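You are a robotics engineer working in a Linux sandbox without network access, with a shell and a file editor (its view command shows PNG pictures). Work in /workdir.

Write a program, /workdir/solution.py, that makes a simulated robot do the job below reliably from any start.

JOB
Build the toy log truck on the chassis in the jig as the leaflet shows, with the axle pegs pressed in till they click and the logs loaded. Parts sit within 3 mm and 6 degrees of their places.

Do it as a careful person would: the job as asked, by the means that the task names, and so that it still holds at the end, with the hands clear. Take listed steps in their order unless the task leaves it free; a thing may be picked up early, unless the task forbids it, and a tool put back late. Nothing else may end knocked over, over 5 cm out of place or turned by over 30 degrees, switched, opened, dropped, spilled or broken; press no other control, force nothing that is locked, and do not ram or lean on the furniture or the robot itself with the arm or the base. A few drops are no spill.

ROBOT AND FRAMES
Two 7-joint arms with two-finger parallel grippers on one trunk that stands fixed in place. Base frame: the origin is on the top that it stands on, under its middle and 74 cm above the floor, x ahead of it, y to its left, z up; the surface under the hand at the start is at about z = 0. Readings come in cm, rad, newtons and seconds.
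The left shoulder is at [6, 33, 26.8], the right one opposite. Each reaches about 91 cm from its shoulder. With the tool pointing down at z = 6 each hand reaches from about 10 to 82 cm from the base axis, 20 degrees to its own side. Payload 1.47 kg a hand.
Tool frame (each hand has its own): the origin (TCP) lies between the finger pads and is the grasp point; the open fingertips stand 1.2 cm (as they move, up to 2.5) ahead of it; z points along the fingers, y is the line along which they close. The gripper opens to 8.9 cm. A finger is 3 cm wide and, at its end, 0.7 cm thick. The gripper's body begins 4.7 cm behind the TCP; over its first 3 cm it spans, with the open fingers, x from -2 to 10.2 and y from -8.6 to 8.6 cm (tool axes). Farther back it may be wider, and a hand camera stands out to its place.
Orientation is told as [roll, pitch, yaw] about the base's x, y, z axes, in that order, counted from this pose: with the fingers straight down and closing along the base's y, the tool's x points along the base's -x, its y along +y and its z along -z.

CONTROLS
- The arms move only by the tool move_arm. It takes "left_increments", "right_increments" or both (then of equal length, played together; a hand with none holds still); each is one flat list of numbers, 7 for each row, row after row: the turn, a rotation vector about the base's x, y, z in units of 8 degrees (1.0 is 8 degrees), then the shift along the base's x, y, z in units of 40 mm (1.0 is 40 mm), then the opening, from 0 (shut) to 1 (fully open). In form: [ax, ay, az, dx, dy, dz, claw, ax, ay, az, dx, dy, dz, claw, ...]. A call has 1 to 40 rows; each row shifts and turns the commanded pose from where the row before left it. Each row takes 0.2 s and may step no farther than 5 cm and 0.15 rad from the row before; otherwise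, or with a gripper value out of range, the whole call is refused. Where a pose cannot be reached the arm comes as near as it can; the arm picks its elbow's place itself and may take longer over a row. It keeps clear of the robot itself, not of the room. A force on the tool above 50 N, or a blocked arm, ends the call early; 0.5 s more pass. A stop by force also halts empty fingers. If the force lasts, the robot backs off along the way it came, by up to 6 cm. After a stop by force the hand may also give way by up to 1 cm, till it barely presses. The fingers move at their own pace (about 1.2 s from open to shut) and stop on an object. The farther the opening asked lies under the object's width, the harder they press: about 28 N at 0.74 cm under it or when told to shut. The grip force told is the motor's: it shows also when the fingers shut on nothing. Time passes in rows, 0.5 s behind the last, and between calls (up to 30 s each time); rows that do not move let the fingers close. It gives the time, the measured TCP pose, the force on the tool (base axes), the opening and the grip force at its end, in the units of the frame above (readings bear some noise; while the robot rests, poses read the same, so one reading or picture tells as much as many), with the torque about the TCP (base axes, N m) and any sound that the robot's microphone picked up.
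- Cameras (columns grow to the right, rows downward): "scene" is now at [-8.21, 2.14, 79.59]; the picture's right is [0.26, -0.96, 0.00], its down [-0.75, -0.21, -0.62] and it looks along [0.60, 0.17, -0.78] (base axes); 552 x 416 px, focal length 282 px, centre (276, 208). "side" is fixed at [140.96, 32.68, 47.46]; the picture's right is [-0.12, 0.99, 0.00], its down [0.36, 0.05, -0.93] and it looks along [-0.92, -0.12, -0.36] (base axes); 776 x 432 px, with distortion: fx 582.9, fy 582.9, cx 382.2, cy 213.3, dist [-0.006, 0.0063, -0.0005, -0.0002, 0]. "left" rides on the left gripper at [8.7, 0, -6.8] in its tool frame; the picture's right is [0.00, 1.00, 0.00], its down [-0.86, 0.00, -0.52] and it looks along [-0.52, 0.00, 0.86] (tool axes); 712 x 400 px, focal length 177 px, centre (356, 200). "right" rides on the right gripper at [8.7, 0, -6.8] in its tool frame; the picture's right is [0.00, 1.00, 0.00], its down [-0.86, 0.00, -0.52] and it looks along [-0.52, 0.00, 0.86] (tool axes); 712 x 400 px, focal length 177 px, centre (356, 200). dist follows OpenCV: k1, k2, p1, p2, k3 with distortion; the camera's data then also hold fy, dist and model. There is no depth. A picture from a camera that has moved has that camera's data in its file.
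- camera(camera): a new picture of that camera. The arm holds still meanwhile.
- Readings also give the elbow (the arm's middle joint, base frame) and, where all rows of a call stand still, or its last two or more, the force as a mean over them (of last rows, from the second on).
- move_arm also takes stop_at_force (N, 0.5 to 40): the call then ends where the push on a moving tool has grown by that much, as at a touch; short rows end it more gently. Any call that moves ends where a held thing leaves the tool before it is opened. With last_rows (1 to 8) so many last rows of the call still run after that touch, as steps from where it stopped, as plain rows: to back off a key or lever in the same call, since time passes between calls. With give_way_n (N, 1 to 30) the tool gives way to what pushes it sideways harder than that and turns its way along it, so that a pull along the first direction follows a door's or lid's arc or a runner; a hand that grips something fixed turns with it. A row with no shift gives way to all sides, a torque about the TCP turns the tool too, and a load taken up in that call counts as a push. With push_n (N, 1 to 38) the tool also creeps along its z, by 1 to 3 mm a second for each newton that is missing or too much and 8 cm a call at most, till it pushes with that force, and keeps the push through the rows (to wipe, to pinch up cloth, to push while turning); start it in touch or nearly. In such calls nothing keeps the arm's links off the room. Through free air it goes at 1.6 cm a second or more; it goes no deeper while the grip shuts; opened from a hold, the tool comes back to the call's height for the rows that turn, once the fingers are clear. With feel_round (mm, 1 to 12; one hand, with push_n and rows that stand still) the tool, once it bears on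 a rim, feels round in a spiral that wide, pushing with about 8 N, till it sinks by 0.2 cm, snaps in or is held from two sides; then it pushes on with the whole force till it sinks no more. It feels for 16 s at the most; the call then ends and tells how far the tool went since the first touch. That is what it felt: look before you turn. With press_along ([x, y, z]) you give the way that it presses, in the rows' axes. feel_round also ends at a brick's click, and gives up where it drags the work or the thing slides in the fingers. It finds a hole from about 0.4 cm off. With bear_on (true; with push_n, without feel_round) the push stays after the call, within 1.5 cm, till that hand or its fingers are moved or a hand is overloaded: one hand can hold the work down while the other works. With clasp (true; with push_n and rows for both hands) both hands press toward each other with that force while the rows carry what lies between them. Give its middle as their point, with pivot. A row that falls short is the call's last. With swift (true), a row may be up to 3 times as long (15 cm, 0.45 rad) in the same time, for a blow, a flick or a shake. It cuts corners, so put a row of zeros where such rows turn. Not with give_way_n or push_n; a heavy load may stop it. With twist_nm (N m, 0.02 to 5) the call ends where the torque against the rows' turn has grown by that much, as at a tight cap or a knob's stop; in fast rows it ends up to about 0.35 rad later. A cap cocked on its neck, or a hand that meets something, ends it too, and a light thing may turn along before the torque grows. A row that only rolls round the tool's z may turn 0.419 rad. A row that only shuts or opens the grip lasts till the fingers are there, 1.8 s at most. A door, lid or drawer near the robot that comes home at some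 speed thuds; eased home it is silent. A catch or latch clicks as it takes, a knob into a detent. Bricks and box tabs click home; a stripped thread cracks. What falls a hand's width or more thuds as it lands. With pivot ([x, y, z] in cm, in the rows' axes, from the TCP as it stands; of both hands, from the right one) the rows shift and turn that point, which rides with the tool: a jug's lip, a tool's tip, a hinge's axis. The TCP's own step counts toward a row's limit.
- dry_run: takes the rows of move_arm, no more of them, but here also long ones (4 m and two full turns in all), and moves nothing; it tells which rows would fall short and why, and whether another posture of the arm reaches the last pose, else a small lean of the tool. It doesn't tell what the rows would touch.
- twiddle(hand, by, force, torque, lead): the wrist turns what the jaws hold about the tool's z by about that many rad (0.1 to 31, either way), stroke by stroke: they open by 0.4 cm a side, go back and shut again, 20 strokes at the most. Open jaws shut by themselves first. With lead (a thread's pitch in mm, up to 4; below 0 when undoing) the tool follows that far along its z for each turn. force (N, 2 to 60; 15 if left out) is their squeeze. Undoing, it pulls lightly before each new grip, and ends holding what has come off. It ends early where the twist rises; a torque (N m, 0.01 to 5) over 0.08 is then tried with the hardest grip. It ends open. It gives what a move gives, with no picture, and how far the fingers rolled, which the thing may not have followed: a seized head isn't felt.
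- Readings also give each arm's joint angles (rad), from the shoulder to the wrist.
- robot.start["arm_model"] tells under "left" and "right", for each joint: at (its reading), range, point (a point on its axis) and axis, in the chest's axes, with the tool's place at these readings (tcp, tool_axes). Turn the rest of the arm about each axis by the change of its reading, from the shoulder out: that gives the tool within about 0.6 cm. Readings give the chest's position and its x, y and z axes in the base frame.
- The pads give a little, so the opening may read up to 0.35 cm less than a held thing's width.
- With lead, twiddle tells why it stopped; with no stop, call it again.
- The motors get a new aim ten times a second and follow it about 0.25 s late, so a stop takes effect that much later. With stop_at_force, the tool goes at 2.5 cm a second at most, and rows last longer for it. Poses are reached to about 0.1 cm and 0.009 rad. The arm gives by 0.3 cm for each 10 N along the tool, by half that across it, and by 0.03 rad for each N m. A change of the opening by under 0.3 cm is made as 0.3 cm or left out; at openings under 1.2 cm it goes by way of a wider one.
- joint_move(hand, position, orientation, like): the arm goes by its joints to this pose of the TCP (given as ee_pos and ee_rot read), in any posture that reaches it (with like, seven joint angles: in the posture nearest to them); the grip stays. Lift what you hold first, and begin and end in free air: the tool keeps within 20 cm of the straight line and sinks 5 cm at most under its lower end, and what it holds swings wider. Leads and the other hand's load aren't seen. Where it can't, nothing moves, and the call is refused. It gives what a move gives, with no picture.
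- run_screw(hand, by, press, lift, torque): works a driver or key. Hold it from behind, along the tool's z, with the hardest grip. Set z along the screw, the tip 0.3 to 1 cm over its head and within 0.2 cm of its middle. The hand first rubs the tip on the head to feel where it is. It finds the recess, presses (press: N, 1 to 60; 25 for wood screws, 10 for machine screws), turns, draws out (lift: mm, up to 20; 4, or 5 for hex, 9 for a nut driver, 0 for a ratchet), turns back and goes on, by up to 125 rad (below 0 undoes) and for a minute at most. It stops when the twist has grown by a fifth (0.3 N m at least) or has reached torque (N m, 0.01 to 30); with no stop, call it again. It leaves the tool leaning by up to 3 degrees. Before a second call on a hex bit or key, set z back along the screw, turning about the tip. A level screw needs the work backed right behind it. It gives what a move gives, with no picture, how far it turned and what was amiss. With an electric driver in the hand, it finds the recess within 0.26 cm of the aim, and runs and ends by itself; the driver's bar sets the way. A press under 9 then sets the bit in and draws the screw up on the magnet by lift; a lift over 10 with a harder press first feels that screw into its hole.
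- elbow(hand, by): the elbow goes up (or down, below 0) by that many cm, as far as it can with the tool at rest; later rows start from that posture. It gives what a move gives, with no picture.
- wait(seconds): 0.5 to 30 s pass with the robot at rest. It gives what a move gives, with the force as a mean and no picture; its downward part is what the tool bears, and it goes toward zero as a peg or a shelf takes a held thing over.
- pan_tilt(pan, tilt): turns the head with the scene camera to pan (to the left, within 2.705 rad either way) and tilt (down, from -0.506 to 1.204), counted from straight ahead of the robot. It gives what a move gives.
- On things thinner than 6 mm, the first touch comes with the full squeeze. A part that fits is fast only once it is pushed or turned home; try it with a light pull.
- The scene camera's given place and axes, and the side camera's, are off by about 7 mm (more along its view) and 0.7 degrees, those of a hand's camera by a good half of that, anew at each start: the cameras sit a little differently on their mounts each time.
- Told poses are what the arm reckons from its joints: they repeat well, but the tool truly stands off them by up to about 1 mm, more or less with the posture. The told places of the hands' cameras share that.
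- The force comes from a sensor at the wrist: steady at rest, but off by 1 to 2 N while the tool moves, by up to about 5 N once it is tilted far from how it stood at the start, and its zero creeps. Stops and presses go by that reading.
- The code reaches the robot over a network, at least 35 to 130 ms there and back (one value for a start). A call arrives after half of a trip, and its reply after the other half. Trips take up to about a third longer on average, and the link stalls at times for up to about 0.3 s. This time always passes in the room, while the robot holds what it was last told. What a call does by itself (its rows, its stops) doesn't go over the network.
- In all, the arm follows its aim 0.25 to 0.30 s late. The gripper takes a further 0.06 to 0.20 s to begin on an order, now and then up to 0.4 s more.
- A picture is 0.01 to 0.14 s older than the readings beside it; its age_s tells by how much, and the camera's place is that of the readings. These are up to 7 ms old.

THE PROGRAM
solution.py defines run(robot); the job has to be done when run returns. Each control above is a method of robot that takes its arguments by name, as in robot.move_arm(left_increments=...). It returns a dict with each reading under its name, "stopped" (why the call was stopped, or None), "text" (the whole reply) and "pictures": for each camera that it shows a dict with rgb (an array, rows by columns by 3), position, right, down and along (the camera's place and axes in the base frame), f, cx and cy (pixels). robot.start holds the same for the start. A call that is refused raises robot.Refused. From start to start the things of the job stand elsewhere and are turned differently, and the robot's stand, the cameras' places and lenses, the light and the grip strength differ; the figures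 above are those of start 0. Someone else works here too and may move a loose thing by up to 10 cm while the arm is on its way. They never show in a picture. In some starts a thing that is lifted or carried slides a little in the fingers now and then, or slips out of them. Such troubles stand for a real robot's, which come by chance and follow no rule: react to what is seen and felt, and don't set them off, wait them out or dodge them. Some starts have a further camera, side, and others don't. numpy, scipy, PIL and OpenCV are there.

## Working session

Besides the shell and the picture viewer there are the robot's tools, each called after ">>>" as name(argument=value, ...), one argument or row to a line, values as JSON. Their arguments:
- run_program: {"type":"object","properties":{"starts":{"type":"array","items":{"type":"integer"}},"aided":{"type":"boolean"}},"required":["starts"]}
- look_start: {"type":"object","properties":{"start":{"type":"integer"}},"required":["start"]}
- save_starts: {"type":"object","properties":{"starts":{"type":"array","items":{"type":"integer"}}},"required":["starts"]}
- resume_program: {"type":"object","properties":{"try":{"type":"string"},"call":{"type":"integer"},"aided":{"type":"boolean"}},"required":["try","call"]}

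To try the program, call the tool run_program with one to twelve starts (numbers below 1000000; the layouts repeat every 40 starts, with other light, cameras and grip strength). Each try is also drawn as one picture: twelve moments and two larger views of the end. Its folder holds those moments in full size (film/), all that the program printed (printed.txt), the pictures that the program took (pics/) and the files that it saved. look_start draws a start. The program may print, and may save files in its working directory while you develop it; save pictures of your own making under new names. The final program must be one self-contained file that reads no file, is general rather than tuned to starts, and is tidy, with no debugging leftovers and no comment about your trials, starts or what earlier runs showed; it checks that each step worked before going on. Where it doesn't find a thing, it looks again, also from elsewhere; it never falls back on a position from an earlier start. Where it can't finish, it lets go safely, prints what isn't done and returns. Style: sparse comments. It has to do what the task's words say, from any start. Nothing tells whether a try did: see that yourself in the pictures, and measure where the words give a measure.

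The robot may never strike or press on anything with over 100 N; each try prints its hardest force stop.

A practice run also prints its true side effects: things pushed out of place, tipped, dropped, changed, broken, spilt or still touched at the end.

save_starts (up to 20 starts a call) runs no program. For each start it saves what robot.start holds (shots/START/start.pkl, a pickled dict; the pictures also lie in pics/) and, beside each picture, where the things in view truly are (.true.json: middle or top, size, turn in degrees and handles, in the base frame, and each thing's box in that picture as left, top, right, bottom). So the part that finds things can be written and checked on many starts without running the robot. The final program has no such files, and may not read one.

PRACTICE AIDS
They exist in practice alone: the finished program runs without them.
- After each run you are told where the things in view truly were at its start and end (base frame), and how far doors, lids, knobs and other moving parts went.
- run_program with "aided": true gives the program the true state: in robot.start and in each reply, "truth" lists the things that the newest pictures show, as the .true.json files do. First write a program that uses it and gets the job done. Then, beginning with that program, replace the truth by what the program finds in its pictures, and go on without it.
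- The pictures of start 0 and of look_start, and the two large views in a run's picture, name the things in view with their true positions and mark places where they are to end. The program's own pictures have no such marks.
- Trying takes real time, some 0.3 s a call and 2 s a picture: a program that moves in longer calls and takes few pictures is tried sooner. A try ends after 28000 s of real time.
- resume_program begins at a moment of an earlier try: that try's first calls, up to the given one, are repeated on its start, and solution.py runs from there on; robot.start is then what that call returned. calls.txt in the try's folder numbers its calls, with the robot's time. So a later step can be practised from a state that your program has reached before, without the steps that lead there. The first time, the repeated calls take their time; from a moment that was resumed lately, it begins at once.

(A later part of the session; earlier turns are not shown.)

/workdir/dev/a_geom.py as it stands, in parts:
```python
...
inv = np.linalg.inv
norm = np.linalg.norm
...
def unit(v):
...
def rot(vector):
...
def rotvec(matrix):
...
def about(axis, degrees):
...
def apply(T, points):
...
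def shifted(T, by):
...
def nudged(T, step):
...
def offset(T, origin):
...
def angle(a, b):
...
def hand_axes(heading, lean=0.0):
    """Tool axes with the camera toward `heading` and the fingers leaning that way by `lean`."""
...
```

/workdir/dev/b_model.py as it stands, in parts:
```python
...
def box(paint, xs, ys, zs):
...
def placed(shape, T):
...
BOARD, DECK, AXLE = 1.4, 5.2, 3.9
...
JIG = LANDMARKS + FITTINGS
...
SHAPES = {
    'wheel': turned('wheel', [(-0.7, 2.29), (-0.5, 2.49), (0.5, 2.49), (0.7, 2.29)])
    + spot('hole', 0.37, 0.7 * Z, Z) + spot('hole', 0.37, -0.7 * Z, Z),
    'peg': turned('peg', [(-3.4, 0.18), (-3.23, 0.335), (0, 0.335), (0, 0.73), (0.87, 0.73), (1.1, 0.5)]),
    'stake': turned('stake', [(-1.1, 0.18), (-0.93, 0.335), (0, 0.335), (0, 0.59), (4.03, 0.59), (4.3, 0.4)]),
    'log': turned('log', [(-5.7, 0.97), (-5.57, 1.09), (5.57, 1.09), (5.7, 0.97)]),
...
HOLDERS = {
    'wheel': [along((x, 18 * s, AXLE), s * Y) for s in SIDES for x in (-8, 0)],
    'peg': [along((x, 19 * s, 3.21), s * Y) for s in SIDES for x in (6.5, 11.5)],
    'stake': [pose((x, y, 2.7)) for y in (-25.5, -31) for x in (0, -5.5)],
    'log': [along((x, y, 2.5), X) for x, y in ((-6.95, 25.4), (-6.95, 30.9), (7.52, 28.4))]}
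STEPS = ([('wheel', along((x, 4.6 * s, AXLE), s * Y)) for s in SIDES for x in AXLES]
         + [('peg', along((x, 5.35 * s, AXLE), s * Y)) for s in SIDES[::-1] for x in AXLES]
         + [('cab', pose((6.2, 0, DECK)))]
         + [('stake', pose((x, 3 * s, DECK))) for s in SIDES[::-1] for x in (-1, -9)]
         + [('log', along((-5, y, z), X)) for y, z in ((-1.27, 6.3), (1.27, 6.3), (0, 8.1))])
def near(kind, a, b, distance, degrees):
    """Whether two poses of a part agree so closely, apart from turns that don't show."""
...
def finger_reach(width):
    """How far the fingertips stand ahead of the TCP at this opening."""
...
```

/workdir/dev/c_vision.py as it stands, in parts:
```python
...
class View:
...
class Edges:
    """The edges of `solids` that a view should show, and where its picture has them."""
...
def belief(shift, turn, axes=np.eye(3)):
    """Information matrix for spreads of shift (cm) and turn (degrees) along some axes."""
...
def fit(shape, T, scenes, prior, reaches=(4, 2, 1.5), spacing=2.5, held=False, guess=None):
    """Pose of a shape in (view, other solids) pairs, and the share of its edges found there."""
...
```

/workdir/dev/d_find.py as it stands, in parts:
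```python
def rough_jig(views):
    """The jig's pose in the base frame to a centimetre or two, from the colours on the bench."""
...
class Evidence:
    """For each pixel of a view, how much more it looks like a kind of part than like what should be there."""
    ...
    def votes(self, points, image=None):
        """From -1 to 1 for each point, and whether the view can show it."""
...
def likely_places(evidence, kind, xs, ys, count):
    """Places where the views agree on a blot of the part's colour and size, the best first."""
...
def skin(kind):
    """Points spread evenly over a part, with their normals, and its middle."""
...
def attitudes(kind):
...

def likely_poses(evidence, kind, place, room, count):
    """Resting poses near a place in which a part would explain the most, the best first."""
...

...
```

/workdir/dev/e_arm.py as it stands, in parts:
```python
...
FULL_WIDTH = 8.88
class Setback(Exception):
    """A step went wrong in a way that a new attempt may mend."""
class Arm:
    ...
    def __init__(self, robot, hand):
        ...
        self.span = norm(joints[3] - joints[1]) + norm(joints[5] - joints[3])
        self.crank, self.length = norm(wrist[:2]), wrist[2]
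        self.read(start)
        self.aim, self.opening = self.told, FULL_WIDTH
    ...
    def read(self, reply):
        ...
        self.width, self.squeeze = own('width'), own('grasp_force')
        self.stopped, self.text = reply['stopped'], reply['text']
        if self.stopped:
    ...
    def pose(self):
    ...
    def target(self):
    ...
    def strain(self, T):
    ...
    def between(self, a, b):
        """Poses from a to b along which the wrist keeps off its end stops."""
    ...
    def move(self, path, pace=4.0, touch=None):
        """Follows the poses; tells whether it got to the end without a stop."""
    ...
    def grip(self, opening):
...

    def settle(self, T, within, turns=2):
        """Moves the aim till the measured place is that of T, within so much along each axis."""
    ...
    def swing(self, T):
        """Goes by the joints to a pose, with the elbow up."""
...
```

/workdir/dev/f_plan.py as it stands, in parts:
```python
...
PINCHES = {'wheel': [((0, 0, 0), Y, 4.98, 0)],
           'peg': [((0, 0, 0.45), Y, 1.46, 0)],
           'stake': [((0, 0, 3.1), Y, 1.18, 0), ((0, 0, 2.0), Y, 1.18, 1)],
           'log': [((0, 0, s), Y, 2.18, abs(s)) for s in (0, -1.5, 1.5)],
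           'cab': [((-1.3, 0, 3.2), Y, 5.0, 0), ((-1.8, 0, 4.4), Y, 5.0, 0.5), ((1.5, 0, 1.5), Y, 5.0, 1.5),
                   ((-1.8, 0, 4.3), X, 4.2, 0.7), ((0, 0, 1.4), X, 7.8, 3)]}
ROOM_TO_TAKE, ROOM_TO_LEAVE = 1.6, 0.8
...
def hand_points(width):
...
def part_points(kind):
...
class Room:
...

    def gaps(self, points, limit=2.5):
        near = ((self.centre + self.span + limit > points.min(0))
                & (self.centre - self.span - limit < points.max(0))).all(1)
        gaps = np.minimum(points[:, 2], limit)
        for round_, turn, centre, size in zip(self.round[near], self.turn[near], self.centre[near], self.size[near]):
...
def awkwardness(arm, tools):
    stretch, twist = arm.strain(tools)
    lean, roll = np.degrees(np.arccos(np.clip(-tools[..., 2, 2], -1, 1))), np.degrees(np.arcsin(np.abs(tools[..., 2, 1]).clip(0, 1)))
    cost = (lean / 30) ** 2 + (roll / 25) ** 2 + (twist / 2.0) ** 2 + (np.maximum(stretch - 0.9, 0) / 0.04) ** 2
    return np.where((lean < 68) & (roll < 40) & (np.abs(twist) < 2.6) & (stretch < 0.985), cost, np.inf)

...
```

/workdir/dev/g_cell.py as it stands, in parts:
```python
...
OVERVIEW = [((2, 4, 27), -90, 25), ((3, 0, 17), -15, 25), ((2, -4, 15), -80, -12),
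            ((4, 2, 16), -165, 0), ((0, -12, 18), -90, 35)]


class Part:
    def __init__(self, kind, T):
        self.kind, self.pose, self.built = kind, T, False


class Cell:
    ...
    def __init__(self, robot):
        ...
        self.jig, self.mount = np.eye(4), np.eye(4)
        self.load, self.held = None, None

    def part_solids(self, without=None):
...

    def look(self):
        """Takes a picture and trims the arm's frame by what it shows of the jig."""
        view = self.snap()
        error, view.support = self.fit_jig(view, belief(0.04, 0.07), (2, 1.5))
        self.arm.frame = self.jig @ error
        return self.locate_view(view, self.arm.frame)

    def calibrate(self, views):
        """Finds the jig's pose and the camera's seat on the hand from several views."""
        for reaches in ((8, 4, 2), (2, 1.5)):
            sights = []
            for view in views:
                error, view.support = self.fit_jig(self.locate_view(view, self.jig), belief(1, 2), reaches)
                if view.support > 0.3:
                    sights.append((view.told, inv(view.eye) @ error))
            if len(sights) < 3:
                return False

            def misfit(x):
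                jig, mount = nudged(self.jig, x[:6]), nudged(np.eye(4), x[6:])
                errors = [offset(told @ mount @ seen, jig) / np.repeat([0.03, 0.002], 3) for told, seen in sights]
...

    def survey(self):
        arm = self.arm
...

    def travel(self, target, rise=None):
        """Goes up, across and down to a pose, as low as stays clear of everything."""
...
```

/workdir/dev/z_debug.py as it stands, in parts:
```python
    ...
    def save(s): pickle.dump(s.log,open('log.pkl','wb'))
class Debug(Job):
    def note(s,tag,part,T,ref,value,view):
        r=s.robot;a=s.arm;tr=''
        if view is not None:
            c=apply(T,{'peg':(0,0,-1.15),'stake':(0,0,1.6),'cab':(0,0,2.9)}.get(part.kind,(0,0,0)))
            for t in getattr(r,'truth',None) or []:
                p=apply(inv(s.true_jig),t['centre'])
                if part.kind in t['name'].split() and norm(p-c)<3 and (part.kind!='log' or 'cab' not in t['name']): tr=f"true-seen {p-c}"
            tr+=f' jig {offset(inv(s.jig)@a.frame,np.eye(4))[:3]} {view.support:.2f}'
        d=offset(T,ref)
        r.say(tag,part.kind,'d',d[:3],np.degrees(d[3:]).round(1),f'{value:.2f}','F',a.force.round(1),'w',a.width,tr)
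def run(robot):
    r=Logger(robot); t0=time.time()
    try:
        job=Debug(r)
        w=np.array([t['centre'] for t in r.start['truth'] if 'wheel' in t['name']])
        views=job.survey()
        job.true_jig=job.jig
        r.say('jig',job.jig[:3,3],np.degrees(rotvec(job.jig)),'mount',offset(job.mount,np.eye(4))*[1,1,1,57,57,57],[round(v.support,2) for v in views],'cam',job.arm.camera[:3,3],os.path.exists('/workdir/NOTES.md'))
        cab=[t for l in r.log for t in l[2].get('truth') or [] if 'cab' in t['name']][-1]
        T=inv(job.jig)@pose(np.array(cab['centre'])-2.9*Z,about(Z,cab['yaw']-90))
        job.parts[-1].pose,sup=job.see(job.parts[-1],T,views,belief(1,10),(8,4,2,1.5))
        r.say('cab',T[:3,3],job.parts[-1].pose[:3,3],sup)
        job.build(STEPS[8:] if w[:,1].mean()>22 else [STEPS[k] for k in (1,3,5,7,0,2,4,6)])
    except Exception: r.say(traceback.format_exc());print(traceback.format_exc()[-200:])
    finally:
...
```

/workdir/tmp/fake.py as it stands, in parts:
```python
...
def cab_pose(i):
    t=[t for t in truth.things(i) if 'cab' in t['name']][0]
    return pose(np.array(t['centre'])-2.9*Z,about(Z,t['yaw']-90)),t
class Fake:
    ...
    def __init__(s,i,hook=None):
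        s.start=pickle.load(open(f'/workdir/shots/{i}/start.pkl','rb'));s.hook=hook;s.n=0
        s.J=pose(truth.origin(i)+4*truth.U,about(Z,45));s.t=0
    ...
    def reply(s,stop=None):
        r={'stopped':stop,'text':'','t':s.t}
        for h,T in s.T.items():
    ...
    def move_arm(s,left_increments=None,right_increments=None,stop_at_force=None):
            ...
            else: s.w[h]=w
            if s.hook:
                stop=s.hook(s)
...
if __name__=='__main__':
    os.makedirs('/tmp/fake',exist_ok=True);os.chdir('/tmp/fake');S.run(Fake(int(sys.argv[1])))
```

```bash
cd /workdir
python3 - <<'EOF'
p='/workdir/dev/e_arm.py';s=open(p).read()
s=s.replace("self.stopped, self.text = reply['stopped'], reply['text']","self.stopped, self.heard = reply['stopped'], str(reply.get('heard') or '')")
s=s.replace("        self.crank, self.length = norm(wrist[:2]), wrist[2]\n","        self.crank, self.length, self.longest = norm(wrist[:2]), wrist[2], 0.985\n")
open(p,'w').write(s)
p='/workdir/dev/f_plan.py';s=open(p).read()
s=s.replace("(stretch < 0.985)","(stretch < arm.longest)")
s=s.replace("""    lean, roll = np.degrees(np.arccos(np.clip(-tools[..., 2, 2], -1, 1))), np.degrees(np.arcsin(np.abs(tools[..., 2, 1]).clip(0, 1)))
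""","""    lean = np.degrees(np.arccos(np.clip(-tools[..., 2, 2], -1, 1)))
    roll = np.degrees(np.arcsin(np.abs(tools[..., 2, 1]).clip(0, 1)))
""")
open(p,'w').write(s)

p='/workdir/dev/g_cell.py';s=open(p).read()
s=s.replace('''        self.kind, self.pose, self.built = kind, T, False
''','''        self.kind, self.pose = kind, T
        self.step, self.lost_at, self.locked = None, None, False

    @property
    def middle(self):
        return apply(self.pose, skin(self.kind)[2])

    @property
    def astray(self):
        """Whether it lies neither in a holder nor on the truck."""
        return self.pose is not None and self.step is None and not any(
            near(self.kind, self.pose, T, 0.4, 5) for T in HOLDERS.get(self.kind, []))

    def lose(self):
        if self.pose is not None:
            self.lost_at, self.pose, self.step = self.middle, None, None
''')
a=s.index("    def look(self):");b=s.index("    def calibrate(self")
s=s[:a]+'''    def look(self):
        """Takes a picture and trims the arm's frame by what it shows of the jig, which may have slid."""
        view = self.snap()
        error, view.support = self.fit_jig(view, belief(0.04, 0.07), (2, 1.5))
        if view.support < 0.6 or norm(error[:2, 3]) > 0.12:
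            for reaches in ((4, 2, 1.5), (24, 14, 8, 4, 2, 1.5)):
                slid, support = self.fit_jig(view, belief((2, 2, 0.04), (0.07, 0.07, 3)), reaches)
                if support > max(view.support + 0.04, 0.55):
                    self.jig = self.jig @ nudged(np.eye(4), offset(slid, np.eye(4)) * (1, 1, 0, 0, 0, 1))
                    error, view.support = shifted(np.eye(4), slid[2, 3] * Z), support
                    self.note('slid', None, slid, np.eye(4), support, view)
                    break
        self.arm.frame = self.jig @ error
        return self.locate_view(view, self.arm.frame)

    def see(self, part, T, views, prior, reaches=(4, 2, 1.5), guess=None):
        scenes = [(view, JIG + self.scenery(view, part)) for view in views]
        return fit(SHAPES[part.kind], T, scenes, prior, reaches, 1.5, part is self.load, guess)

'''+s[b:]
a=s.index("    def survey(self):");b=s.index("    def travel(self")
s=s[:a]+'''    def survey(self, pictures):
        """Finds the jig, roughly in the given pictures and then from close by."""
        arm = self.arm
        match, rough = rough_jig([View(picture) for picture in pictures])
        self.note('rough', None, rough, np.eye(4), match, None)
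        if match < 0.35:
            raise Setback('the board is not in sight')
        self.jig = arm.frame = rough
        place, heading, lean = OVERVIEW[0]
        arm.swing(pose(place + 6 * Z, hand_axes(heading, lean)))
        views, seats = [], []
        for place, heading, lean in OVERVIEW:
            self.travel(pose(place, hand_axes(heading, lean)))
            views.append(self.snap())
            seats.append(offset(inv(arm.told) @ views[-1].told, arm.camera))
            if len(views) == 1:
                error, support = self.fit_jig(self.locate_view(views[0], self.jig), belief(2, 3), (14, 8, 4, 2))
                if support < 0.3:
                    raise Setback('the jig does not look as it should')
                self.jig = arm.frame = self.jig @ error
        arm.camera = nudged(arm.camera, np.median(seats, 0))
        if not self.calibrate(views):
            raise Setback('the views of the jig disagree')
        self.surveyed = True
        return views

    def overview(self):
        views = []
        for place, heading, lean in OVERVIEW:
            self.travel(pose(place, hand_axes(heading, lean)))
            views.append(self.look())
        if np.median([view.support for view in views]) < 0.45:
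            self.surveyed = False
            raise Setback('the jig is not where it was')
        return views

    def look_at(self, place, sides=(0, 120, -120)):
        """Views of a place from different sides, as far as the arm can get there."""
        arm, views, room = self.arm, [], Room(self.obstacles())
        x, y, _ = place - apply(inv(arm.frame), arm.shoulder)
        heading = np.degrees(np.arctan2(y, x))
        for side in sides:
            for radius, height, lean in itertools.product((10, 5), (22, 27, 35), (20, 40, 55)):
                turn = hand_axes(heading, lean)
                eye = place * (1, 1, 0) + about(Z, heading + side) @ (radius, 0, height)
                T = pose(eye - turn @ arm.camera[:3, 3], turn)
                if 0.4 < arm.strain(T)[0] < 0.95 and room.spare(hand_points(FULL_WIDTH), [shifted(T, -2 * Z)], 0.0) >= 0:
                    self.travel(T)
                    views.append(self.look())
                    break
        return views

    def evidence(self, part, views):
        return [Evidence(view, JIG + self.scenery(view, part), part.kind) for view in views]

    def recognise(self, part, place, views, evidence):
        """The best supported pose of a part near a place."""
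        room = Room(JIG + self.part_solids(part))
        guesses = [T for T, _ in likely_poses(evidence, part.kind, place, room, 8 if part.kind == 'cab' else 4)]
        seats = HOLDERS.get(part.kind, []) + [goal for kind, goal in STEPS if kind == part.kind]
        guesses += [T for T in seats if norm(T[:2, 3] - place[:2]) < 4 and not any(
            p.kind == part.kind and p.pose is not None and near(p.kind, p.pose, T, 1, 20) for p in self.parts)]
        found = [self.see(part, T, views, belief(0.6, 8), (5, 3, 1.5)) for T in guesses]
        found = [(T, support * np.clip(cover(evidence, part.kind, T[None])[0] / 0.12, 0, 1)) for T, support in found]
        return max(found + [(None, 0.0)], key=lambda f: f[1])

    def search(self, part, views, xs, ys):
        """Takes a closer look at whatever resembles the part in some views."""
        evidence = self.evidence(part, views)
        places = likely_places(evidence, part.kind, xs, ys, 3) if views else []
        leads = sorted(((*self.recognise(part, place, views, evidence), place) for place in places), key=lambda f: -f[1])
        for T, support, place in leads:
            place = apply(T, skin(part.kind)[2]) if support > 0.5 else place
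            close = self.look_at(place)
            if len(close) > 1:
                T, support = self.recognise(part, place, close, self.evidence(part, close))
                self.note('found', part, T, np.eye(4), support, close[0])
                if support > 0.62:
                    part.pose = T
                    return True
        return False

    def find(self, part, views):
        if part.lost_at is not None:
            x, y, _ = part.lost_at
            if self.search(part, self.look_at(part.lost_at), (max(x - 9, -22), x + 9), (y - 9, y + 9)):
                return True
        if self.search(part, views, (-22, 26), (-42, 42)):
            return True
        for x, y in ELSEWHERE:
            if self.search(part, self.look_at(np.array([x, y, 2.0])), (x - 20, x + 20), (y - 20, y + 20)):
                return True
        return False

    def is_there(self, part, views):
        """Whether the views bear out the part's pose, as far as they can show it."""
        solids = placed(SHAPES[part.kind], part.pose)
        if sum(len(Edges(view, solids, JIG + self.scenery(view, part), 1).weight) for view in views) < 15:
            return True
        seen, support = self.see(part, part.pose, views, belief(0.15, 3), (3, 1.5))
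        self.note('stock', part, seen, part.pose, support, views[0])
        return support > 0.45 and near(part.kind, seen, part.pose, 0.3, 6)

'''+s[b:]
a=s.index("    def travel(self")
s=s[:a]+'''    def holding(self):
        return self.arm.squeeze > 5 and abs(self.arm.width - self.width) < 0.45

    def go(self, path, pace=4.0, touch=None):
        """Follows the poses; only with `touch` may the move end early, which it then tells."""
        through = self.arm.move(path, pace, touch)
        if self.load and not self.holding():
            part, self.load = self.load, None
            part.pose = self.arm.pose @ self.held
            part.lose()
            raise Setback(f'the {part.kind} slipped out of the fingers')
        if not through and not touch and 'left the tool' not in self.arm.stopped:
            raise Setback('the hand met something')
        return through

    def travel(self, target, rise=None):
        """Goes up, across and down to a pose, high enough to stay clear of everything."""
        arm = self.arm
        start = arm.target if rise is None else shifted(arm.target, rise)
        room = Room(self.obstacles() + box('table', (-99, 99), (-99, 99), (0, 7)))
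        groups = [(points, need + 1.0) for points, need in hand_points(round(max(arm.width, arm.opening), 1))]
        if self.load:
            groups.insert(0, (apply(self.held, part_points(self.load.kind)), 0.8))
        for height in max(start[2, 3], target[2, 3]) + np.arange(0, 25, 1.5):
            a, b = (shifted(T, Z * (height - T[2, 3])) for T in (start, target))
            across = arm.between(a, b)
            halves = [nudged(p, offset(q, p) / 2) for p, q in zip([a] + across, across)]
            if room.spare(groups, across[:-1] + halves, 0.0) >= 0:
                break
        path = [start, a] + across + [shifted(target, Z * min(height - target[2, 3], 0.5)), target]
        path = [T for before, T in zip([arm.target] + path, path) if norm(offset(T, before)) > 1e-3]
        if path and not self.go(path):
            self.travel(target)

    def note(self, *args):
        pass
'''
s=s.replace("        self.load, self.held = None, None\n","        self.surveyed = False\n        self.load, self.held, self.width = None, None, 0.0\n")
s=s.replace('''((0, -12, 18), -90, 35)]
''','''((0, -12, 18), -90, 35)]
ELSEWHERE = [(12, -28), (-10, -32), (16, 0), (10, 30), (-12, 34), (0, -50), (0, 50)]
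''')
open(p,'w').write(s)

p='/workdir/dev/d_find.py';s=open(p).read()
a=s.index("def likely_poses(")
s=s[:a]+'''def cover(evidence, kind, poses):
    """The mean evidence within a part's outlines, for each of some poses."""
    points, normals, middle = skin(kind)
    turns = poses[:, :3, :3].transpose(0, 2, 1)
    at, facing = poses[:, None, :3, 3] + (points + middle) @ turns, normals @ turns
    return 2 * np.mean([e.votes(at)[0] * np.abs((facing * unit(at - e.view.eye[:3, 3])).sum(-1))
                        for e in evidence], axis=(0, 2))


def likely_poses(evidence, kind, place, room, count):
    """Resting poses near a place in which a part would explain the most, the best first."""
    points, _, middle = skin(kind)

    def score(poses):
        at = poses[:, None, :3, 3] + points[:100] @ poses[:, :3, :3].transpose(0, 2, 1)
        lowest = room.gaps(at.reshape(-1, 3), 1.5).reshape(len(at), -1).min(1)
        return cover(evidence, kind, poses @ pose(-middle)) - 0.15 * np.maximum(np.abs(lowest) - 0.15, 0)

    poses, dice = np.array([pose(place, turn) for turn in attitudes(kind)]), np.random.default_rng(0)
    scores = score(poses)
    for round_, spread in enumerate(np.geomspace(1.2, 0.1, 170)):
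        if round_ in (30, 70):
            poses, scores = (a[np.argsort(-scores)[:len(a) // 3]] for a in (poses, scores))
        moved = poses.copy()
        moved[:, :3, 3] += dice.normal(0, 0.8 * spread, (len(poses), 3))
        moved[:, :3, :3] = rot(dice.normal(0, 0.2 * spread * (round_ > 15), (len(poses), 3))) @ poses[:, :3, :3]
        new = score(moved)
        poses[new > scores], scores = moved[new > scores], np.maximum(new, scores)
    found = []
    for T in poses[np.argsort(-scores)[:(scores > 0).sum()]] @ pose(-middle):
        if not any(near(kind, T, other, 0.8, 12) for other in found):
            found.append(T)
    return found[:count]
'''
open(p,'w').write(s)
p='/workdir/dev/g_cell.py';s=open(p).read()
s=s.replace("guesses = [T for T, _ in likely_poses(evidence, part.kind, place, room, 8 if part.kind == 'cab' else 4)]","guesses = likely_poses(evidence, part.kind, place, room, 8 if part.kind == 'cab' else 4)")
open(p,'w').write(s)
EOF
cat > dev/h_job.py <<'EOF'


# ---------------------------------------------------------------- handling parts

# How far before its release a part can first touch something, and the push (N) that seats it.
LEAD = {'wheel': 0.5, 'peg': 2.1, 'cab': 1.4, 'stake': 1.15, 'log': 2.4}
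PUSH = {'wheel': 3, 'peg': 7, 'cab': 7, 'stake': 7, 'log': 2}
# A peg is let go with its tip in the chassis, and then pressed home from behind.
PEG_STANDS_OUT = 1.3
NEARBY = [(0, 0), (0, -1), (0, 1), (1, 0), (-1, 0), (0, -2), (0, 2), (1, -1), (-1, 1), (-1, -1), (1, 1),
          (2, 0), (-2, 0), (0, -3), (0, 3)]
SPOTS_AT_HAND = [(0, 11), (0, -11), (9, -29), (-15, 10)]
SPOTS_ASIDE = [(-15, 10), (-15, -10), (9, -29), (0, 11)]


def standing_out(T, goal):
    """How far a peg that is in line with its hole stands out of it."""
    x, y, out = apply(inv(goal), T[:3, 3])
    return out if np.hypot(x, y) < 0.9 and angle(T[:3, 2], goal[:3, 2]) < 25 and -0.5 < out < 3.6 else np.inf


def release_poses(kind, goal):
    if kind == 'log':
        return [(shifted(goal, h * Z), 3 * h) for h in (0.1, 0.4, 0.7, 1.0, 1.3)]
    return [(shifted(goal, PEG_STANDS_OUT * goal[:3, 2]) if kind == 'peg' else goal, 0)]


def resting_poses(kind, spot):
    turns = {'cab': [(np.eye(3), 0), (about(Y, -90), 8)], 'wheel': [(np.eye(3), 0)]}.get(kind, [(about(Y, 90), 0)])
    options = []
    for (turn, cost), yaw in itertools.product(turns, range(0, 360, 45 if kind == 'cab' else 90)):
        T = pose((*spot, BOARD), about(Z, yaw) @ turn)
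        points = apply(pose(turn=T[:3, :3]), part_points(kind))
        T = shifted(T, -points.mean(0) * (1, 1, 0) - points[:, 2].min() * Z)
        options += [(shifted(T, h * Z), cost + 4 * h + (yaw % 180 != 0)) for h in ((0,) if kind == 'cab' else (0, 0.6))]
    return options


class Hand(Cell):
    """Takes parts and puts them in."""

    def __init__(self, robot):
        super().__init__(robot)
        self.doubt, self.dice = 0.0, np.random.default_rng(0)

    def plan(self, part, options):
        """A grip, its width, and the part's poses where it is taken and where it is left."""
        held, widths, costs = grips(part.kind)
        stations = [Station(self.arm, part.kind, own, held, widths, self.obstacles(part), room)
                    for own, room in (([(part.pose, 0)], ROOM_TO_TAKE), (options, ROOM_TO_LEAVE))]
        found = cheapest(stations, costs + self.doubt * self.dice.random(len(costs)))
        if found:
            g, (first, last) = found
            return held[g], widths[g], stations[0].poses[first], stations[1].poses[last]

    def take(self, part, grip, width, start):
        arm, kind = self.arm, part.kind
        arm.opening = min(width + ROOM_TO_TAKE, FULL_WIDTH)
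        tool = start @ grip
        self.travel(shifted(tool, 4.5 * way_out(tool)))
        view = self.look()
        seen, support = self.see(part, start, [view], belief(0.15, 3))
        self.note('pick', part, seen, start, support, view)
        if support < 0.42 or not near(kind, seen, start, 0.4, 7):
            part.lose()
            raise Setback(f'the {kind} is not where it was')
        if part.astray or kind == 'log':
            start = self.see(part, start, [view], belief(0.06, 1) if part.astray else belief((0.01, 0.01, 0.2), 0.2, start))[0]
        tool = start @ grip
        if not self.go([shifted(tool, 2 * way_out(tool)), tool], touch=10) and norm((arm.pose - tool)[:3, 3]) > 0.25:
            raise Setback(f'the fingers met something at the {kind}')
        arm.settle(tool, 0.1, 1)
        if norm((arm.pose - tool)[:3, 3]) > 0.5:
            arm.longest = min(arm.longest, max(arm.strain(tool)[0] - 0.005, 0.95))
            raise Setback(f'the hand does not get to the {kind}')
        arm.grip(width - 0.9)
        self.width = width
        if not self.holding():
            part.lose()
            raise Setback(f'the fingers did not get hold of the {kind}')
        # The pads centre the part between them and leave it as it lay in their plane.
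        self.held = nudged(np.eye(4), offset(inv(arm.pose) @ tool, np.eye(4)) * (1, 0, 1, 0, 1, 0)) @ inv(grip)
        self.load, part.step = part, None

    def way_off(self, part):
        """The shift that frees a part from where it was taken."""
        for kind, goal in STEPS:
            if kind == part.kind == 'peg' and np.isfinite(standing_out(part.pose, goal)):
                return (4.2 - standing_out(part.pose, goal)) * goal[:3, 2]
        return (LEAD[part.kind] + 1.0) * Z

    def check_load(self):
        """Looks how the part sits in the fingers, and tells whether it has slid there."""
        view, part = self.look(), self.load
        T = view.tool @ self.held
        best, support = self.see(part, T, [view], belief((0.04, 0.05, 0.04), (0.5, 2, 0.5), view.tool))
        self.note('held', part, best, T, support, view)
        loose, most = belief((0.6, 0.03, 0.6), (0.5, 15, 0.5), view.tool), support + 0.1
        starts = itertools.product((0, -0.6, 0.6), (0, 0.6), (0, -12, 12, -28, 28)) if support < 0.55 else [(0, 0, 0)]
        slid = False
        for x, z, pitch in starts:
            guess = view.tool @ pose((x, 0, z + 1.5), about(Y, pitch)) @ pose(-1.5 * Z) @ self.held
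            seen, support = self.see(part, T, [view], loose, (6, 3, 1.5), guess)
            if support > most and not near(part.kind, seen, T, 0.15, 2.5):
                best, most, slid = seen, support, True
        if slid:
            self.note('SLID', part, best, T, most, view)
        self.held = inv(view.tool) @ best
        return slid

    def creep(self, tool, back, unloaded, limit):
        """Pushes on in short steps and in line, till the pose, a click or the force limit; tells what is left."""
        arm = self.arm
        for _ in range(30):
            error = offset(tool, arm.pose)[:3]
            left, push = -error @ back, (arm.force - unloaded) @ back
            self.note('creep', self.load, arm.pose, tool, push, None)
            if left < 0.05 or push > limit or 'snap' in arm.heard or 'click' in arm.heard:
                break
            aside = np.clip(0.7 * (error + left * back), -0.15, 0.15)
            self.go([shifted(arm.target, aside - (0.15 if push > limit - 5 else 0.25) * back)])
        return left

    def put(self, part, end, options):
        """Carries the held part over and seats it, trying round the aim where it does not go in."""
        arm, kind, lead = self.arm, part.kind, LEAD[part.kind]
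        back, across = (end[:3, 2], np.array([X, Z])) if kind == 'peg' else (Z, np.array([X, Y]))
        apart = {'wheel': 0.8, 'log': -0.1}.get(kind, 0) * np.sign(round(end[1, 3], 1)) * Y
        self.travel(shifted(end, (lead + 1.3) * back + apart) @ inv(self.held), self.way_off(part))
        clear, tries = lead + 0.25, list(NEARBY)
        for _ in NEARBY:
            if self.check_load():
                station = Station(arm, kind, options, inv(self.held)[None], np.array([self.width]), self.obstacles(),
                                  ROOM_TO_LEAVE)
                found = cheapest([station], np.zeros(1))
                if clear < lead:
                    self.go([shifted(arm.target, 2.5 * back)], 0.4)
                if not found:
                    raise Setback(f'the {kind} has slid too far in the fingers')
                end, clear, tries = station.poses[found[1][0]], lead + 0.25, list(NEARBY)
                self.travel(shifted(end, (lead + 1.3) * back + apart) @ inv(self.held))
                self.check_load()
            tool = shifted(end, 0.09 * (tries.pop(0) @ across) + apart * (kind == 'log')) @ inv(self.held)
            before = shifted(tool, clear * back)
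            self.go([before])
            arm.settle(before, 0.2 if kind == 'log' else np.where(np.abs(back) > 0.5, 0.2, 0.06))
            unloaded, beyond = arm.force, 0.15 * (kind not in ('peg', 'log'))
            self.go([shifted(arm.target, -(clear + beyond) * back)], 0.25, touch=min(PUSH[kind] + 2, 5))
            left = self.creep(shifted(tool, -2 * beyond * back), back, unloaded, PUSH[kind]) - 2 * beyond
            self.note('insert', part, arm.pose @ self.held, end, left, None)
            if left < 0.27:
                return self.let_go(arm.pose @ self.held)
            clear = min(left + 0.45, lead + 0.25) if kind == 'peg' else lead + 0.25
            self.go([shifted(tool, (clear if clear < lead else lead + 0.8) * back)], 0.5)
        self.go([shifted(tool, (lead + 1.3) * back)], 0.4)
        raise Setback(f'the {kind} does not go in')

    def let_go(self, T):
        arm = self.arm
        self.go([shifted(arm.target, np.clip((arm.pose - arm.target)[:3, 3], -0.5, 0.5) * (norm(arm.force) > 2.5))])
        arm.grip(self.width + ROOM_TO_LEAVE)
        self.load.pose, self.load = T, None
        self.go([shifted(arm.target, s * way_out(arm.target)) for s in (1, 5)])

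    def press(self, part, goal):
        """Pushes a started peg home with the side of the shut fingers."""
        arm, out = self.arm, goal[:3, 2]
        tool = pose(goal[:3, 3] + 2.6 * out + (finger_reach(0) - 1.3) * Z, hand_axes(-90))
        arm.grip(0)
        above = shifted(tool, 2.6 * out + 4 * Z)
        if norm((above - arm.target)[:3, 3]) > 8:
            self.travel(above)
        self.go(arm.between(arm.target, above) + [shifted(tool, 2.6 * out)], touch=10)
        unloaded = arm.force
        self.go([shifted(tool, (PEG_STANDS_OUT + 0.1) * out)], 0.3, touch=5)
        left = self.creep(shifted(tool, (PEG_STANDS_OUT + 0.1) * out), out, unloaded, 8)
        for _ in range(4 if left < 0.3 else 0):
            left = self.creep(shifted(tool, -0.6 * out), out, unloaded, 15)
            part.locked = 'snap' in arm.heard or 'click' in arm.heard
            if part.locked or left < 0.5:
                break
            self.go([shifted(arm.target, -0.15 * out)])
        if part.locked:
            self.go([shifted(arm.target, -0.15 * out)])
        self.note('pressed', part, arm.pose, tool, part.locked, None)
        self.go([shifted(arm.pose, 0.6 * out)], 0.5)
        self.go([shifted(arm.target, 0.5 * out + 5 * Z)])
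        arm.grip(4.0)
        if part.locked:
            part.pose = goal
        else:
            part.lose()
            raise Setback('the peg did not click')

    def free_spot(self, part, spots):
        room = Room(self.part_solids(part))
        return max(spots, key=lambda spot: room.gaps(np.array([[*spot, 3.0]]), 6.5)[0])

    def put_aside(self, part, spots):
        options = resting_poses(part.kind, self.free_spot(part, spots))
        plan = self.plan(part, options)
        if plan is None:
            raise Setback(f'there is no way to take the {part.kind}')
        self.take(part, *plan[:3])
        self.set_down(plan[3] @ inv(self.held), self.way_off(part))
        part.pose, support = self.see(part, part.pose, self.look_at(part.middle), belief(0.4, 5))
        self.note('aside', part, part.pose, plan[3], support, None)
        if support < 0.62:
            part.lose()
            raise Setback(f'the {part.kind} did not stay where it was put')

    def set_down(self, tool, rise=None):
        self.travel(shifted(tool, 1.5 * Z), rise)
        self.go([shifted(tool, -0.3 * Z)], 0.3, touch=4)
        self.let_go(self.arm.pose @ self.held)

    def unload(self):
        """Lays down whatever is in the hand, as it is held, on a free spot of the board."""
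        part, tool = self.load, self.arm.target
        points = apply(tool @ self.held, part_points(part.kind))
        lowest = min(points[:, 2].min(), apply(tool, hand_points(self.width)[0][0])[:, 2].min())
        self.set_down(shifted(tool, [*self.free_spot(part, SPOTS_AT_HAND) - points.mean(0)[:2], BOARD - lowest]))
        part.lose()


# ---------------------------------------------------------------- the job

ATTEMPTS = 6


class Job(Hand):
    def missing(self):
        done = {part.step for part in self.parts}
        return [step for step in range(len(STEPS)) if step not in done]

    def in_the_way(self, part, kind, goal, within):
        shapes = [placed(SHAPES[kind], T) for T in (part.pose, goal, shifted(goal, 5 * goal[:3, 2] * (kind == 'peg')))]
        room = Room(sum(shapes, []))
        return [other for other in self.parts if other is not part and other.astray
                and room.gaps(apply(other.pose, part_points(other.kind)) + (0, 0, 0), within, False).min() < within]

    def do(self, step):
        kind, goal = STEPS[step]
        spare = [p for p in self.parts if p.kind == kind and p.step is None and p.pose is not None]
        if not spare:
            raise Setback(f'no {kind} is to be found')
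        part = min(spare, key=lambda p: norm((p.pose - goal)[:3, 3]) - 100 * p.astray)
        for other in self.in_the_way(part, kind, goal, 3.0):
            self.put_aside(other, SPOTS_ASIDE)
        if kind != 'peg' or standing_out(part.pose, goal) > PEG_STANDS_OUT + 0.35:
            options = release_poses(kind, goal)
            for other in self.in_the_way(part, kind, goal, 10.0) + [part, None]:
                plan = self.plan(part, options)
                if plan:
                    break
                if other is None:
                    raise Setback(f'there is no way to put the {kind} in')
                self.put_aside(other, SPOTS_AT_HAND if other is part else SPOTS_ASIDE)
            self.take(part, *plan[:3])
            self.put(part, plan[3], options)
        if kind == 'peg':
            self.press(part, goal)
        view = self.look()
        seen, support = self.see(part, goal, [view], belief(0.15, 3))
        self.note('done', part, seen, goal, support, view)
        part.pose = goal
        if not part.locked and not (support > 0.45 and near(kind, seen, goal, 0.3, 6)):
            part.lose()
            raise Setback(f'the {kind} does not sit in its place')
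        part.step = step

    def clear_hand(self):
        arm = self.arm
        if self.load and self.holding():
            self.unload()
        if self.load:
            self.load.lose()
        self.load = None
        if arm.squeeze > 5:
            arm.grip(arm.width + ROOM_TO_LEAVE)
        if arm.pose[2, 3] < 15:
            arm.move([shifted(arm.target, 3 * way_out(arm.target))], 1.0)
            arm.move([shifted(arm.target, max(16 - arm.pose[2, 3], 0) * Z)])
        arm.opening = FULL_WIDTH

    def take_stock(self, views):
        """Checks that every part is where it is thought to be, and finds those that are not."""
        for part in self.parts:
            if part.pose is not None and not part.locked and not self.is_there(part, views):
                part.lose()
        for part in self.parts:
            if part.pose is None and self.find(part, views) and part.kind != 'peg':
                for step in self.missing():
                    if STEPS[step][0] == part.kind and near(part.kind, part.pose, STEPS[step][1], 0.3, 6):
                        part.pose, part.step = STEPS[step][1], step

    def fresh_pictures(self):
        return [self.robot.camera(camera=name)['pictures'][name] for name in ('scene', 'left', 'right')]

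    def build(self):
        """Works through the steps, and takes stock after each setback and at the end."""
        setbacks, pictures = {}, [self.robot.start['pictures'][name] for name in ('scene', 'left', 'right')]
        self.park_other_arm()
        sure = False
        while not sure or self.missing():
            step = (self.missing() + [len(STEPS)])[0]
            try:
                if not sure:
                    self.clear_hand()
                    pictures, given = None, pictures
                    self.take_stock(self.overview() if self.surveyed else self.survey(given or self.fresh_pictures()))
                    sure = True
                else:
                    self.doubt = 0.7 * setbacks.get(step, 0)
                    self.do(step)
                    sure = bool(self.missing())
            except (Setback, self.robot.Refused) as trouble:
                print(f'Setback: {trouble}')
                self.note('SETBACK ' + str(trouble), None, None, None, 0, None)
                sure, setbacks[step] = False, setbacks.get(step, 0) + 1
                if setbacks[step] >= ATTEMPTS:
                    return

    def finish(self):
        for _ in range(2):
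            try:
                self.clear_hand()
                self.arm.move([shifted(self.arm.target, max(25 - self.arm.pose[2, 3], 0) * Z)])
                break
            except (Setback, self.robot.Refused) as trouble:
                print(f'Setback: {trouble}')
        missing = [STEPS[step][0] for step in self.missing()]
        print('Not in place: ' + ', '.join(f'{missing.count(kind)} x {kind}' for kind in SHAPES if kind in missing)
              if missing else 'The truck is built.')
EOF
python3 - <<'EOF'
p='/workdir/dev/f_plan.py';s=open(p).read()
s=s.replace("def gaps(self, points, limit=2.5):","def gaps(self, points, limit=2.5, bench=True):")
s=s.replace("gaps = np.minimum(points[:, 2], limit)","gaps = np.minimum(points[:, 2], limit) if bench else np.full(len(points), float(limit))")
open(p,'w').write(s)
p='/workdir/dev/h_job.py';s=open(p).read()
s=s.replace(" + (0, 0, 0), within",", within")
open(p,'w').write(s)
p='/workdir/dev/z_debug.py';s=open(p).read()
a=s.index("class Debug(Job):")
s=s[:a]+'''class Debug(Job):
    def note(s,tag,part,T,ref,value,view):
        r=s.robot;a=s.arm
        if T is None: return r.say(tag,f'{value:.2f}')
        d=offset(T,ref)
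        r.say(tag,part.kind if part else '-',d[:3],np.degrees(d[3:]).round(1),f'{value:.2f}',*(['F',a.force.round(1),'w',a.width] if view is None else ['jig',offset(inv(s.jig)@a.frame,np.eye(4))[:3],f'{view.support:.2f}']))
    def take(s,part,grip,width,start):
        T=start@grip;st,tw=s.arm.strain(T);pt=apply(inv(grip),PINCHES[part.kind][0][0])
        s.robot.say('TAKE',part.kind,start[:3,3],f'px {pt[0]:.2f} depth {finger_reach(width)-pt[2]:.2f} head {np.degrees(np.arctan2(T[1,0],T[0,0])):.0f} lean {np.degrees(np.arcsin(T[2,0])):.0f} roll {np.degrees(np.arcsin(T[2,1])):.0f} st {st:.2f} tw {np.degrees(tw):.0f}')
        super().take(part,grip,width,start)
    def calibrate(s,views):
        ok=super().calibrate(views)
        s.robot.say('JIG',s.jig[:3,3].round(2).tolist(),np.degrees(rotvec(s.jig)),'mount',offset(s.mount,np.eye(4))*[1,1,1,57,57,57],np.array([v.support for v in views]),ok)
        return ok
def run(robot):
    r=Logger(robot); t0=time.time()
    try:
        job=Debug(r)
        job.build()
        job.finish()
        r.say('END',job.missing(),job.jig[:3,3].round(2).tolist(),np.degrees(rotvec(job.jig)))
    except Exception: r.say(traceback.format_exc());print(traceback.format_exc()[-200:])
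    finally:
        r.say('real',time.time()-t0);r.save()
'''
open(p,'w').write(s)
p='/workdir/tmp/fake.py';s=open(p).read()
s=s.replace("""    return pose(np.array(t['centre'])-2.9*Z,about(Z,t['yaw']-90)),t""","""    d=np.array(t['centre'])-truth.origin(i)-4*truth.U;out=truth.U if d@truth.U-14.5>-(d@truth.V)-35 else -truth.V
    R=about(np.cross(Z,out),t['tilt'])@about(Z,t['yaw']-90)
    return pose(np.array(t['centre'])-2.9*R[:,2],R),t""")
s=s.replace("""            if s.hook:""","""            if not s.held and s.w[h]<.1:
                for p in s.parts:
                    for kind,g in STEPS[4:8]:
                        g=s.J@g;q=apply(inv(g),T[:3,3]);o=standing_out(p[1],g)
                        if p[0]=='peg' and o<3 and T[2,3]<6 and abs(np.hypot(q[0],q[1])-1.1)<.5 and 0<q[2]-2.4<o+.2:
                            p[1]=shifted(g,max(q[2]-2.6,-.1)*g[:3,2])
                            if q[2]-2.6<-.05<o: s.heard='snap'
            if s.hook:""")
s=s.replace("r={'stopped':stop,'text':'','t':s.t}","r={'stopped':stop,'text':'','t':s.t,'heard':s.heard};s.heard=None")
s=s.replace("s.hook=hook;","s.hook=hook;s.heard=None;")
s=s.replace("os.makedirs('/tmp/fake',exist_ok=True);os.chdir('/tmp/fake')","d='/tmp/fake/'+sys.argv[1];os.makedirs(d,exist_ok=True);os.chdir(d)")
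open(p,'w').write(s)
EOF
./mk.sh && nproc && time python3 tmp/fake.py 6; grep -v "creep\|stock" /tmp/fake/6/notes.txt | cut -c1-150 | head -60; tail -5 /tmp/fake/6/notes.txt
```

```text
2
Setback: the cab does not sit in its place
Setback: the cab does not sit in its place
Setback: the cab does not sit in its place
Setback: the cab does not sit in its place
Setback: the cab does not sit in its place
Setback: the cab does not sit in its place
Not in place: 4 x stake, 3 x log, 1 x cab
[1 1s] rough - [54. 22.  0.] [ 0.  0. 45.] 0.73 F [0. 0. 0.] w 8.88
[12 23s] JIG [54.05, 21.5, 0.02] [ 0.01 -0.03 45.02] mount [ 0.29  0.16 -0.51  0.37  0.02  0.31] [0.99 0.98 1.   0.92 1.  ] True
[18 30s] found cab [  5.55 -25.77   1.4 ] [ -0.  -0. -81.] 0.97 jig [-0.01  0.02 -0.01] 1.00
[18 30s] TAKE wheel [ -8.  -18.    3.9] px -1.20 depth 0.75 head -90 lean 0 roll -0 st 0.87 tw 16
[20 32s] pick wheel [-0.    0.01 -0.01] [-0.2 -0.  -0.3] 1.00 jig [-0.    0.01 -0.01] 1.00
[24 39s] held wheel [0.   0.01 0.  ] [ 0.1  0.  -0.1] 0.99 jig [-0.01  0.01 -0.  ] 1.00
[27 42s] insert wheel [ 0.  -0.  -0.3] [ 0.  0. -0.] -0.30 F [0. 0. 0.] w 4.98
[31 46s] done wheel [-0.01 -0.02 -0.26] [ 0.5 -0.1  0.1] 0.99 jig [ 0.    0.01 -0.  ] 0.99
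[31 46s] TAKE wheel [  0.  -18.    3.9] px -1.20 depth 0.75 head -90 lean 0 roll -0 st 0.91 tw 23
[33 49s] pick wheel [-0.   -0.01 -0.01] [-0.   0.  -0.1] 1.00 jig [ 0.01  0.02 -0.  ] 1.00
[37 56s] held wheel [ 0.   -0.01  0.01] [ 0.1 -0.  -0. ] 1.00 jig [ 0.01  0.   -0.  ] 0.99
[40 59s] insert wheel [-0.  -0.  -0.3] [-0.  0.  0.] -0.30 F [0. 0. 0.] w 4.98
[44 63s] done wheel [ 0.    0.01 -0.3 ] [ 0.4  0.4 -0. ] 0.99 jig [ 0.01  0.   -0.  ] 0.99
[44 63s] TAKE wheel [-8.  18.   3.9] px 1.20 depth 0.75 head -90 lean 0 roll 0 st 0.33 tw 38
[46 66s] pick wheel [0.   0.02 0.  ] [0.1 0.  0.1] 1.00 jig [0.01 0.   0.  ] 0.90
[50 73s] held wheel [0.01 0.01 0.01] [-0.3  0.   0.1] 0.99 jig [0.01 0.01 0.  ] 1.00
[53 76s] insert wheel [-0.  -0.  -0.3] [-0. -0.  0.] -0.30 F [0. 0. 0.] w 4.98
[57 80s] done wheel [-0.03 -0.11 -0.17] [-0.4 -0.  -0.1] 0.97 jig [0.01 0.01 0.  ] 1.00
[57 80s] TAKE wheel [ 0.  18.   3.9] px 1.20 depth 0.75 head -90 lean 0 roll 0 st 0.42 tw 48
[59 83s] pick wheel [ 0.01  0.04 -0.01] [0.1 0.  0.1] 1.00 jig [ 0.01 -0.02  0.01] 1.00
[63 90s] held wheel [ 0.01  0.04 -0.01] [ 0.   0.  -0.1] 0.99 jig [ 0.02  0.01 -0.  ] 1.00
[66 93s] insert wheel [-0.   -0.01 -0.3 ] [ 0.  0. -0.] -0.30 F [0. 0. 0.] w 4.98
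[70 96s] done wheel [ 0.02 -0.12 -0.18] [-1.   0.   0.4] 0.96 jig [0.02 0.   0.  ] 1.00
[70 96s] TAKE peg [ 6.5  19.    3.21] px 0.95 depth 1.15 head -90 lean 0 roll 0 st 0.48 tw 56
[72 98s] pick peg [ 0.01  0.04 -0.1 ] [ 0.1  0.  -0.6] 0.99 jig [0.01 0.02 0.01] 1.00
[76 105s] held peg [ 0.01 -0.   -0.03] [-1.   0.   0.1] 0.98 jig [0.02 0.01 0.  ] 1.00
[78 109s] insert peg [ 0. -0.  0.] [0. 0. 0.] -0.00 F [0. 0. 0.] w 1.46
[91 126s] pressed peg [-0.   -0.25  0.  ] [0. 0. 0.] 1.00 F [0. 0. 0.] w 0.0
[95 129s] done peg [-0.   -0.07 -0.04] [-0.1  0.  -0. ] 1.00 jig [0.02 0.01 0.  ] 1.00
[95 129s] TAKE peg [11.5  19.    3.21] px 0.95 depth 1.15 head -90 lean 0 roll 0 st 0.55 tw 60
[97 132s] pick peg [ 0.    0.07 -0.13] [ 0.  -0.   0.1] 0.98 jig [0.02 0.01 0.01] 1.00
[101 138s] held peg [-0.    0.   -0.03] [-1.4  0.  -0. ] 0.98 jig [0.02 0.01 0.01] 1.00
[103 142s] insert peg [ 0. -0. -0.] [-0.  0. -0.] -0.00 F [0. 0. 0.] w 1.46
[116 159s] pressed peg [-0.   -0.25  0.  ] [0. 0. 0.] 1.00 F [0. 0. 0.] w 0.0
[120 162s] done peg [-0.   -0.08 -0.04] [-0.1  0.  -0. ] 1.00 jig [0.02 0.01 0.  ] 1.00
[120 162s] TAKE cab [  5.55 -25.77   1.4 ] px -0.17 depth -0.14 head -81 lean 30 roll 0 st 0.83 tw 22
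[122 165s] pick cab [-0.04  0.09  0.04] [ 1.5  0.5 -0.2] 0.95 jig [-0.    0.01 -0.01] 1.00
[131 187s] aside cab [-0.12  0.   -0.41] [-0.4  1.3  0.6] 0.95 F [0. 0. 0.] w 5.8
[131 187s] TAKE peg [  6.5  -19.     3.21] px -1.20 depth 1.15 head -90 lean 15 roll 0 st 0.88 tw 31
[133 191s] pick peg [-0.01  0.03 -0.08] [-0.3  0.  -0.1] 1.00 jig [-0.    0.02 -0.  ] 1.00
[137 198s] held peg [-0.   -0.   -0.01] [-0.1 -0.  -0.1] 1.00 jig [-0.    0.01 -0.01] 1.00
[139 201s] insert peg [-0.  0.  0.] [0. 0. 0.] -0.00 F [0. 0. 0.] w 1.46
[152 217s] pressed peg [-0.    0.25  0.  ] [0. 0. 0.] 1.00 F [0. 0. 0.] w 0.0
[156 221s] done peg [-0.02  0.09  0.05] [ 0.8 -0.   0.1] 0.98 jig [-0.    0.01 -0.  ] 0.99
[156 221s] TAKE peg [ 11.5  -19.     3.21] px -1.20 depth 1.15 head -90 lean 15 roll 0 st 0.92 tw 35
[158 224s] pick peg [ 0.    0.05 -0.07] [-0.5  0.   0.1] 1.00 jig [-0.  0. -0.] 1.00
[162 230s] held peg [-0.    0.01 -0.  ] [-0.3 -0.  -0.2] 1.00 jig [0.01 0.01 0.  ] 1.00
[164 234s] insert peg [ 0.  0. -0.] [0. 0. 0.] -0.00 F [0. 0. 0.] w 1.46
[177 251s] pressed peg [-0.01  0.25  0.  ] [ 0.  0. -0.] 1.00 F [0. 0. 0.] w 0.0
[181 255s] done peg [-0.01  0.09  0.04] [ 0.8 -0.   0.1] 0.97 jig [0.   0.01 0.  ] 0.99
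[181 255s] TAKE cab [-15.64  10.     0.99] px 0.00 depth 1.15 head 1 lean -1 roll 0 st 0.41 tw -70
[183 259s] pick cab [ 0.01 -0.04  0.08] [ 0.1 -0.2 -0.4] 1.00 jig [0.   0.01 0.01] 0.99
[187 270s] held cab [-0.02 -0.    0.04] [ 0.1  0.2 -0.2] 0.99 jig [ 0.01 -0.01 -0.  ] 0.99
[190 273s] insert cab [ 0.   0.  -0.4] [0. 0. 0.] -0.40 F [0. 0. 0.] w 5.0
[194 277s] done cab [ 0.    0.01 -0.38] [ 0.  -0.3  0.1] 0.91 jig [ 0.01 -0.01 -0.  ] 0.99
[194 277s] SETBACK the cab does not sit in its place 0.00
[218 312s] found wheel [ 6.59 -4.57  3.61] [90.1 -0.1 -0.1] 0.91 jig [-0.    0.02 -0.  ] 0.75
[230 325s] found wheel [-6.18  4.6   3.65] [-89.5   0.   -0. ] 0.97 jig [ 0.01  0.01 -0.  ] 0.74
[242 337s] found cab [6.18 0.01 4.79] [-0.1  0.1  0.3] 0.98 jig [ 0.    0.02 -0.  ] 0.70
[242 337s] TAKE cab [6.18 0.01 4.79] px -0.60 depth 1.15 head 0 lean -0 roll 0 st 0.70 tw -54
[493 649s] insert cab [ 0.   0.  -0.4] [ 0. -0. -0.] -0.40 F [0. 0. 0.] w 5.0
[497 653s] done cab [ 0.04 -0.01 -0.34] [-0.1 -0.4 -0.1] 0.99 jig [-0.    0.01 -0.  ] 0.99
[497 653s] SETBACK the cab does not sit in its place 0.00
[500 656s] END [8, 9, 10, 11, 12, 13, 14, 15] [54.05, 21.5, 0.02] [ 0.01 -0.03 45.02]
[500 656s] real 246.21541905403137
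real	4m7.401s
user	4m49.427s
sys	0m3.430s
```

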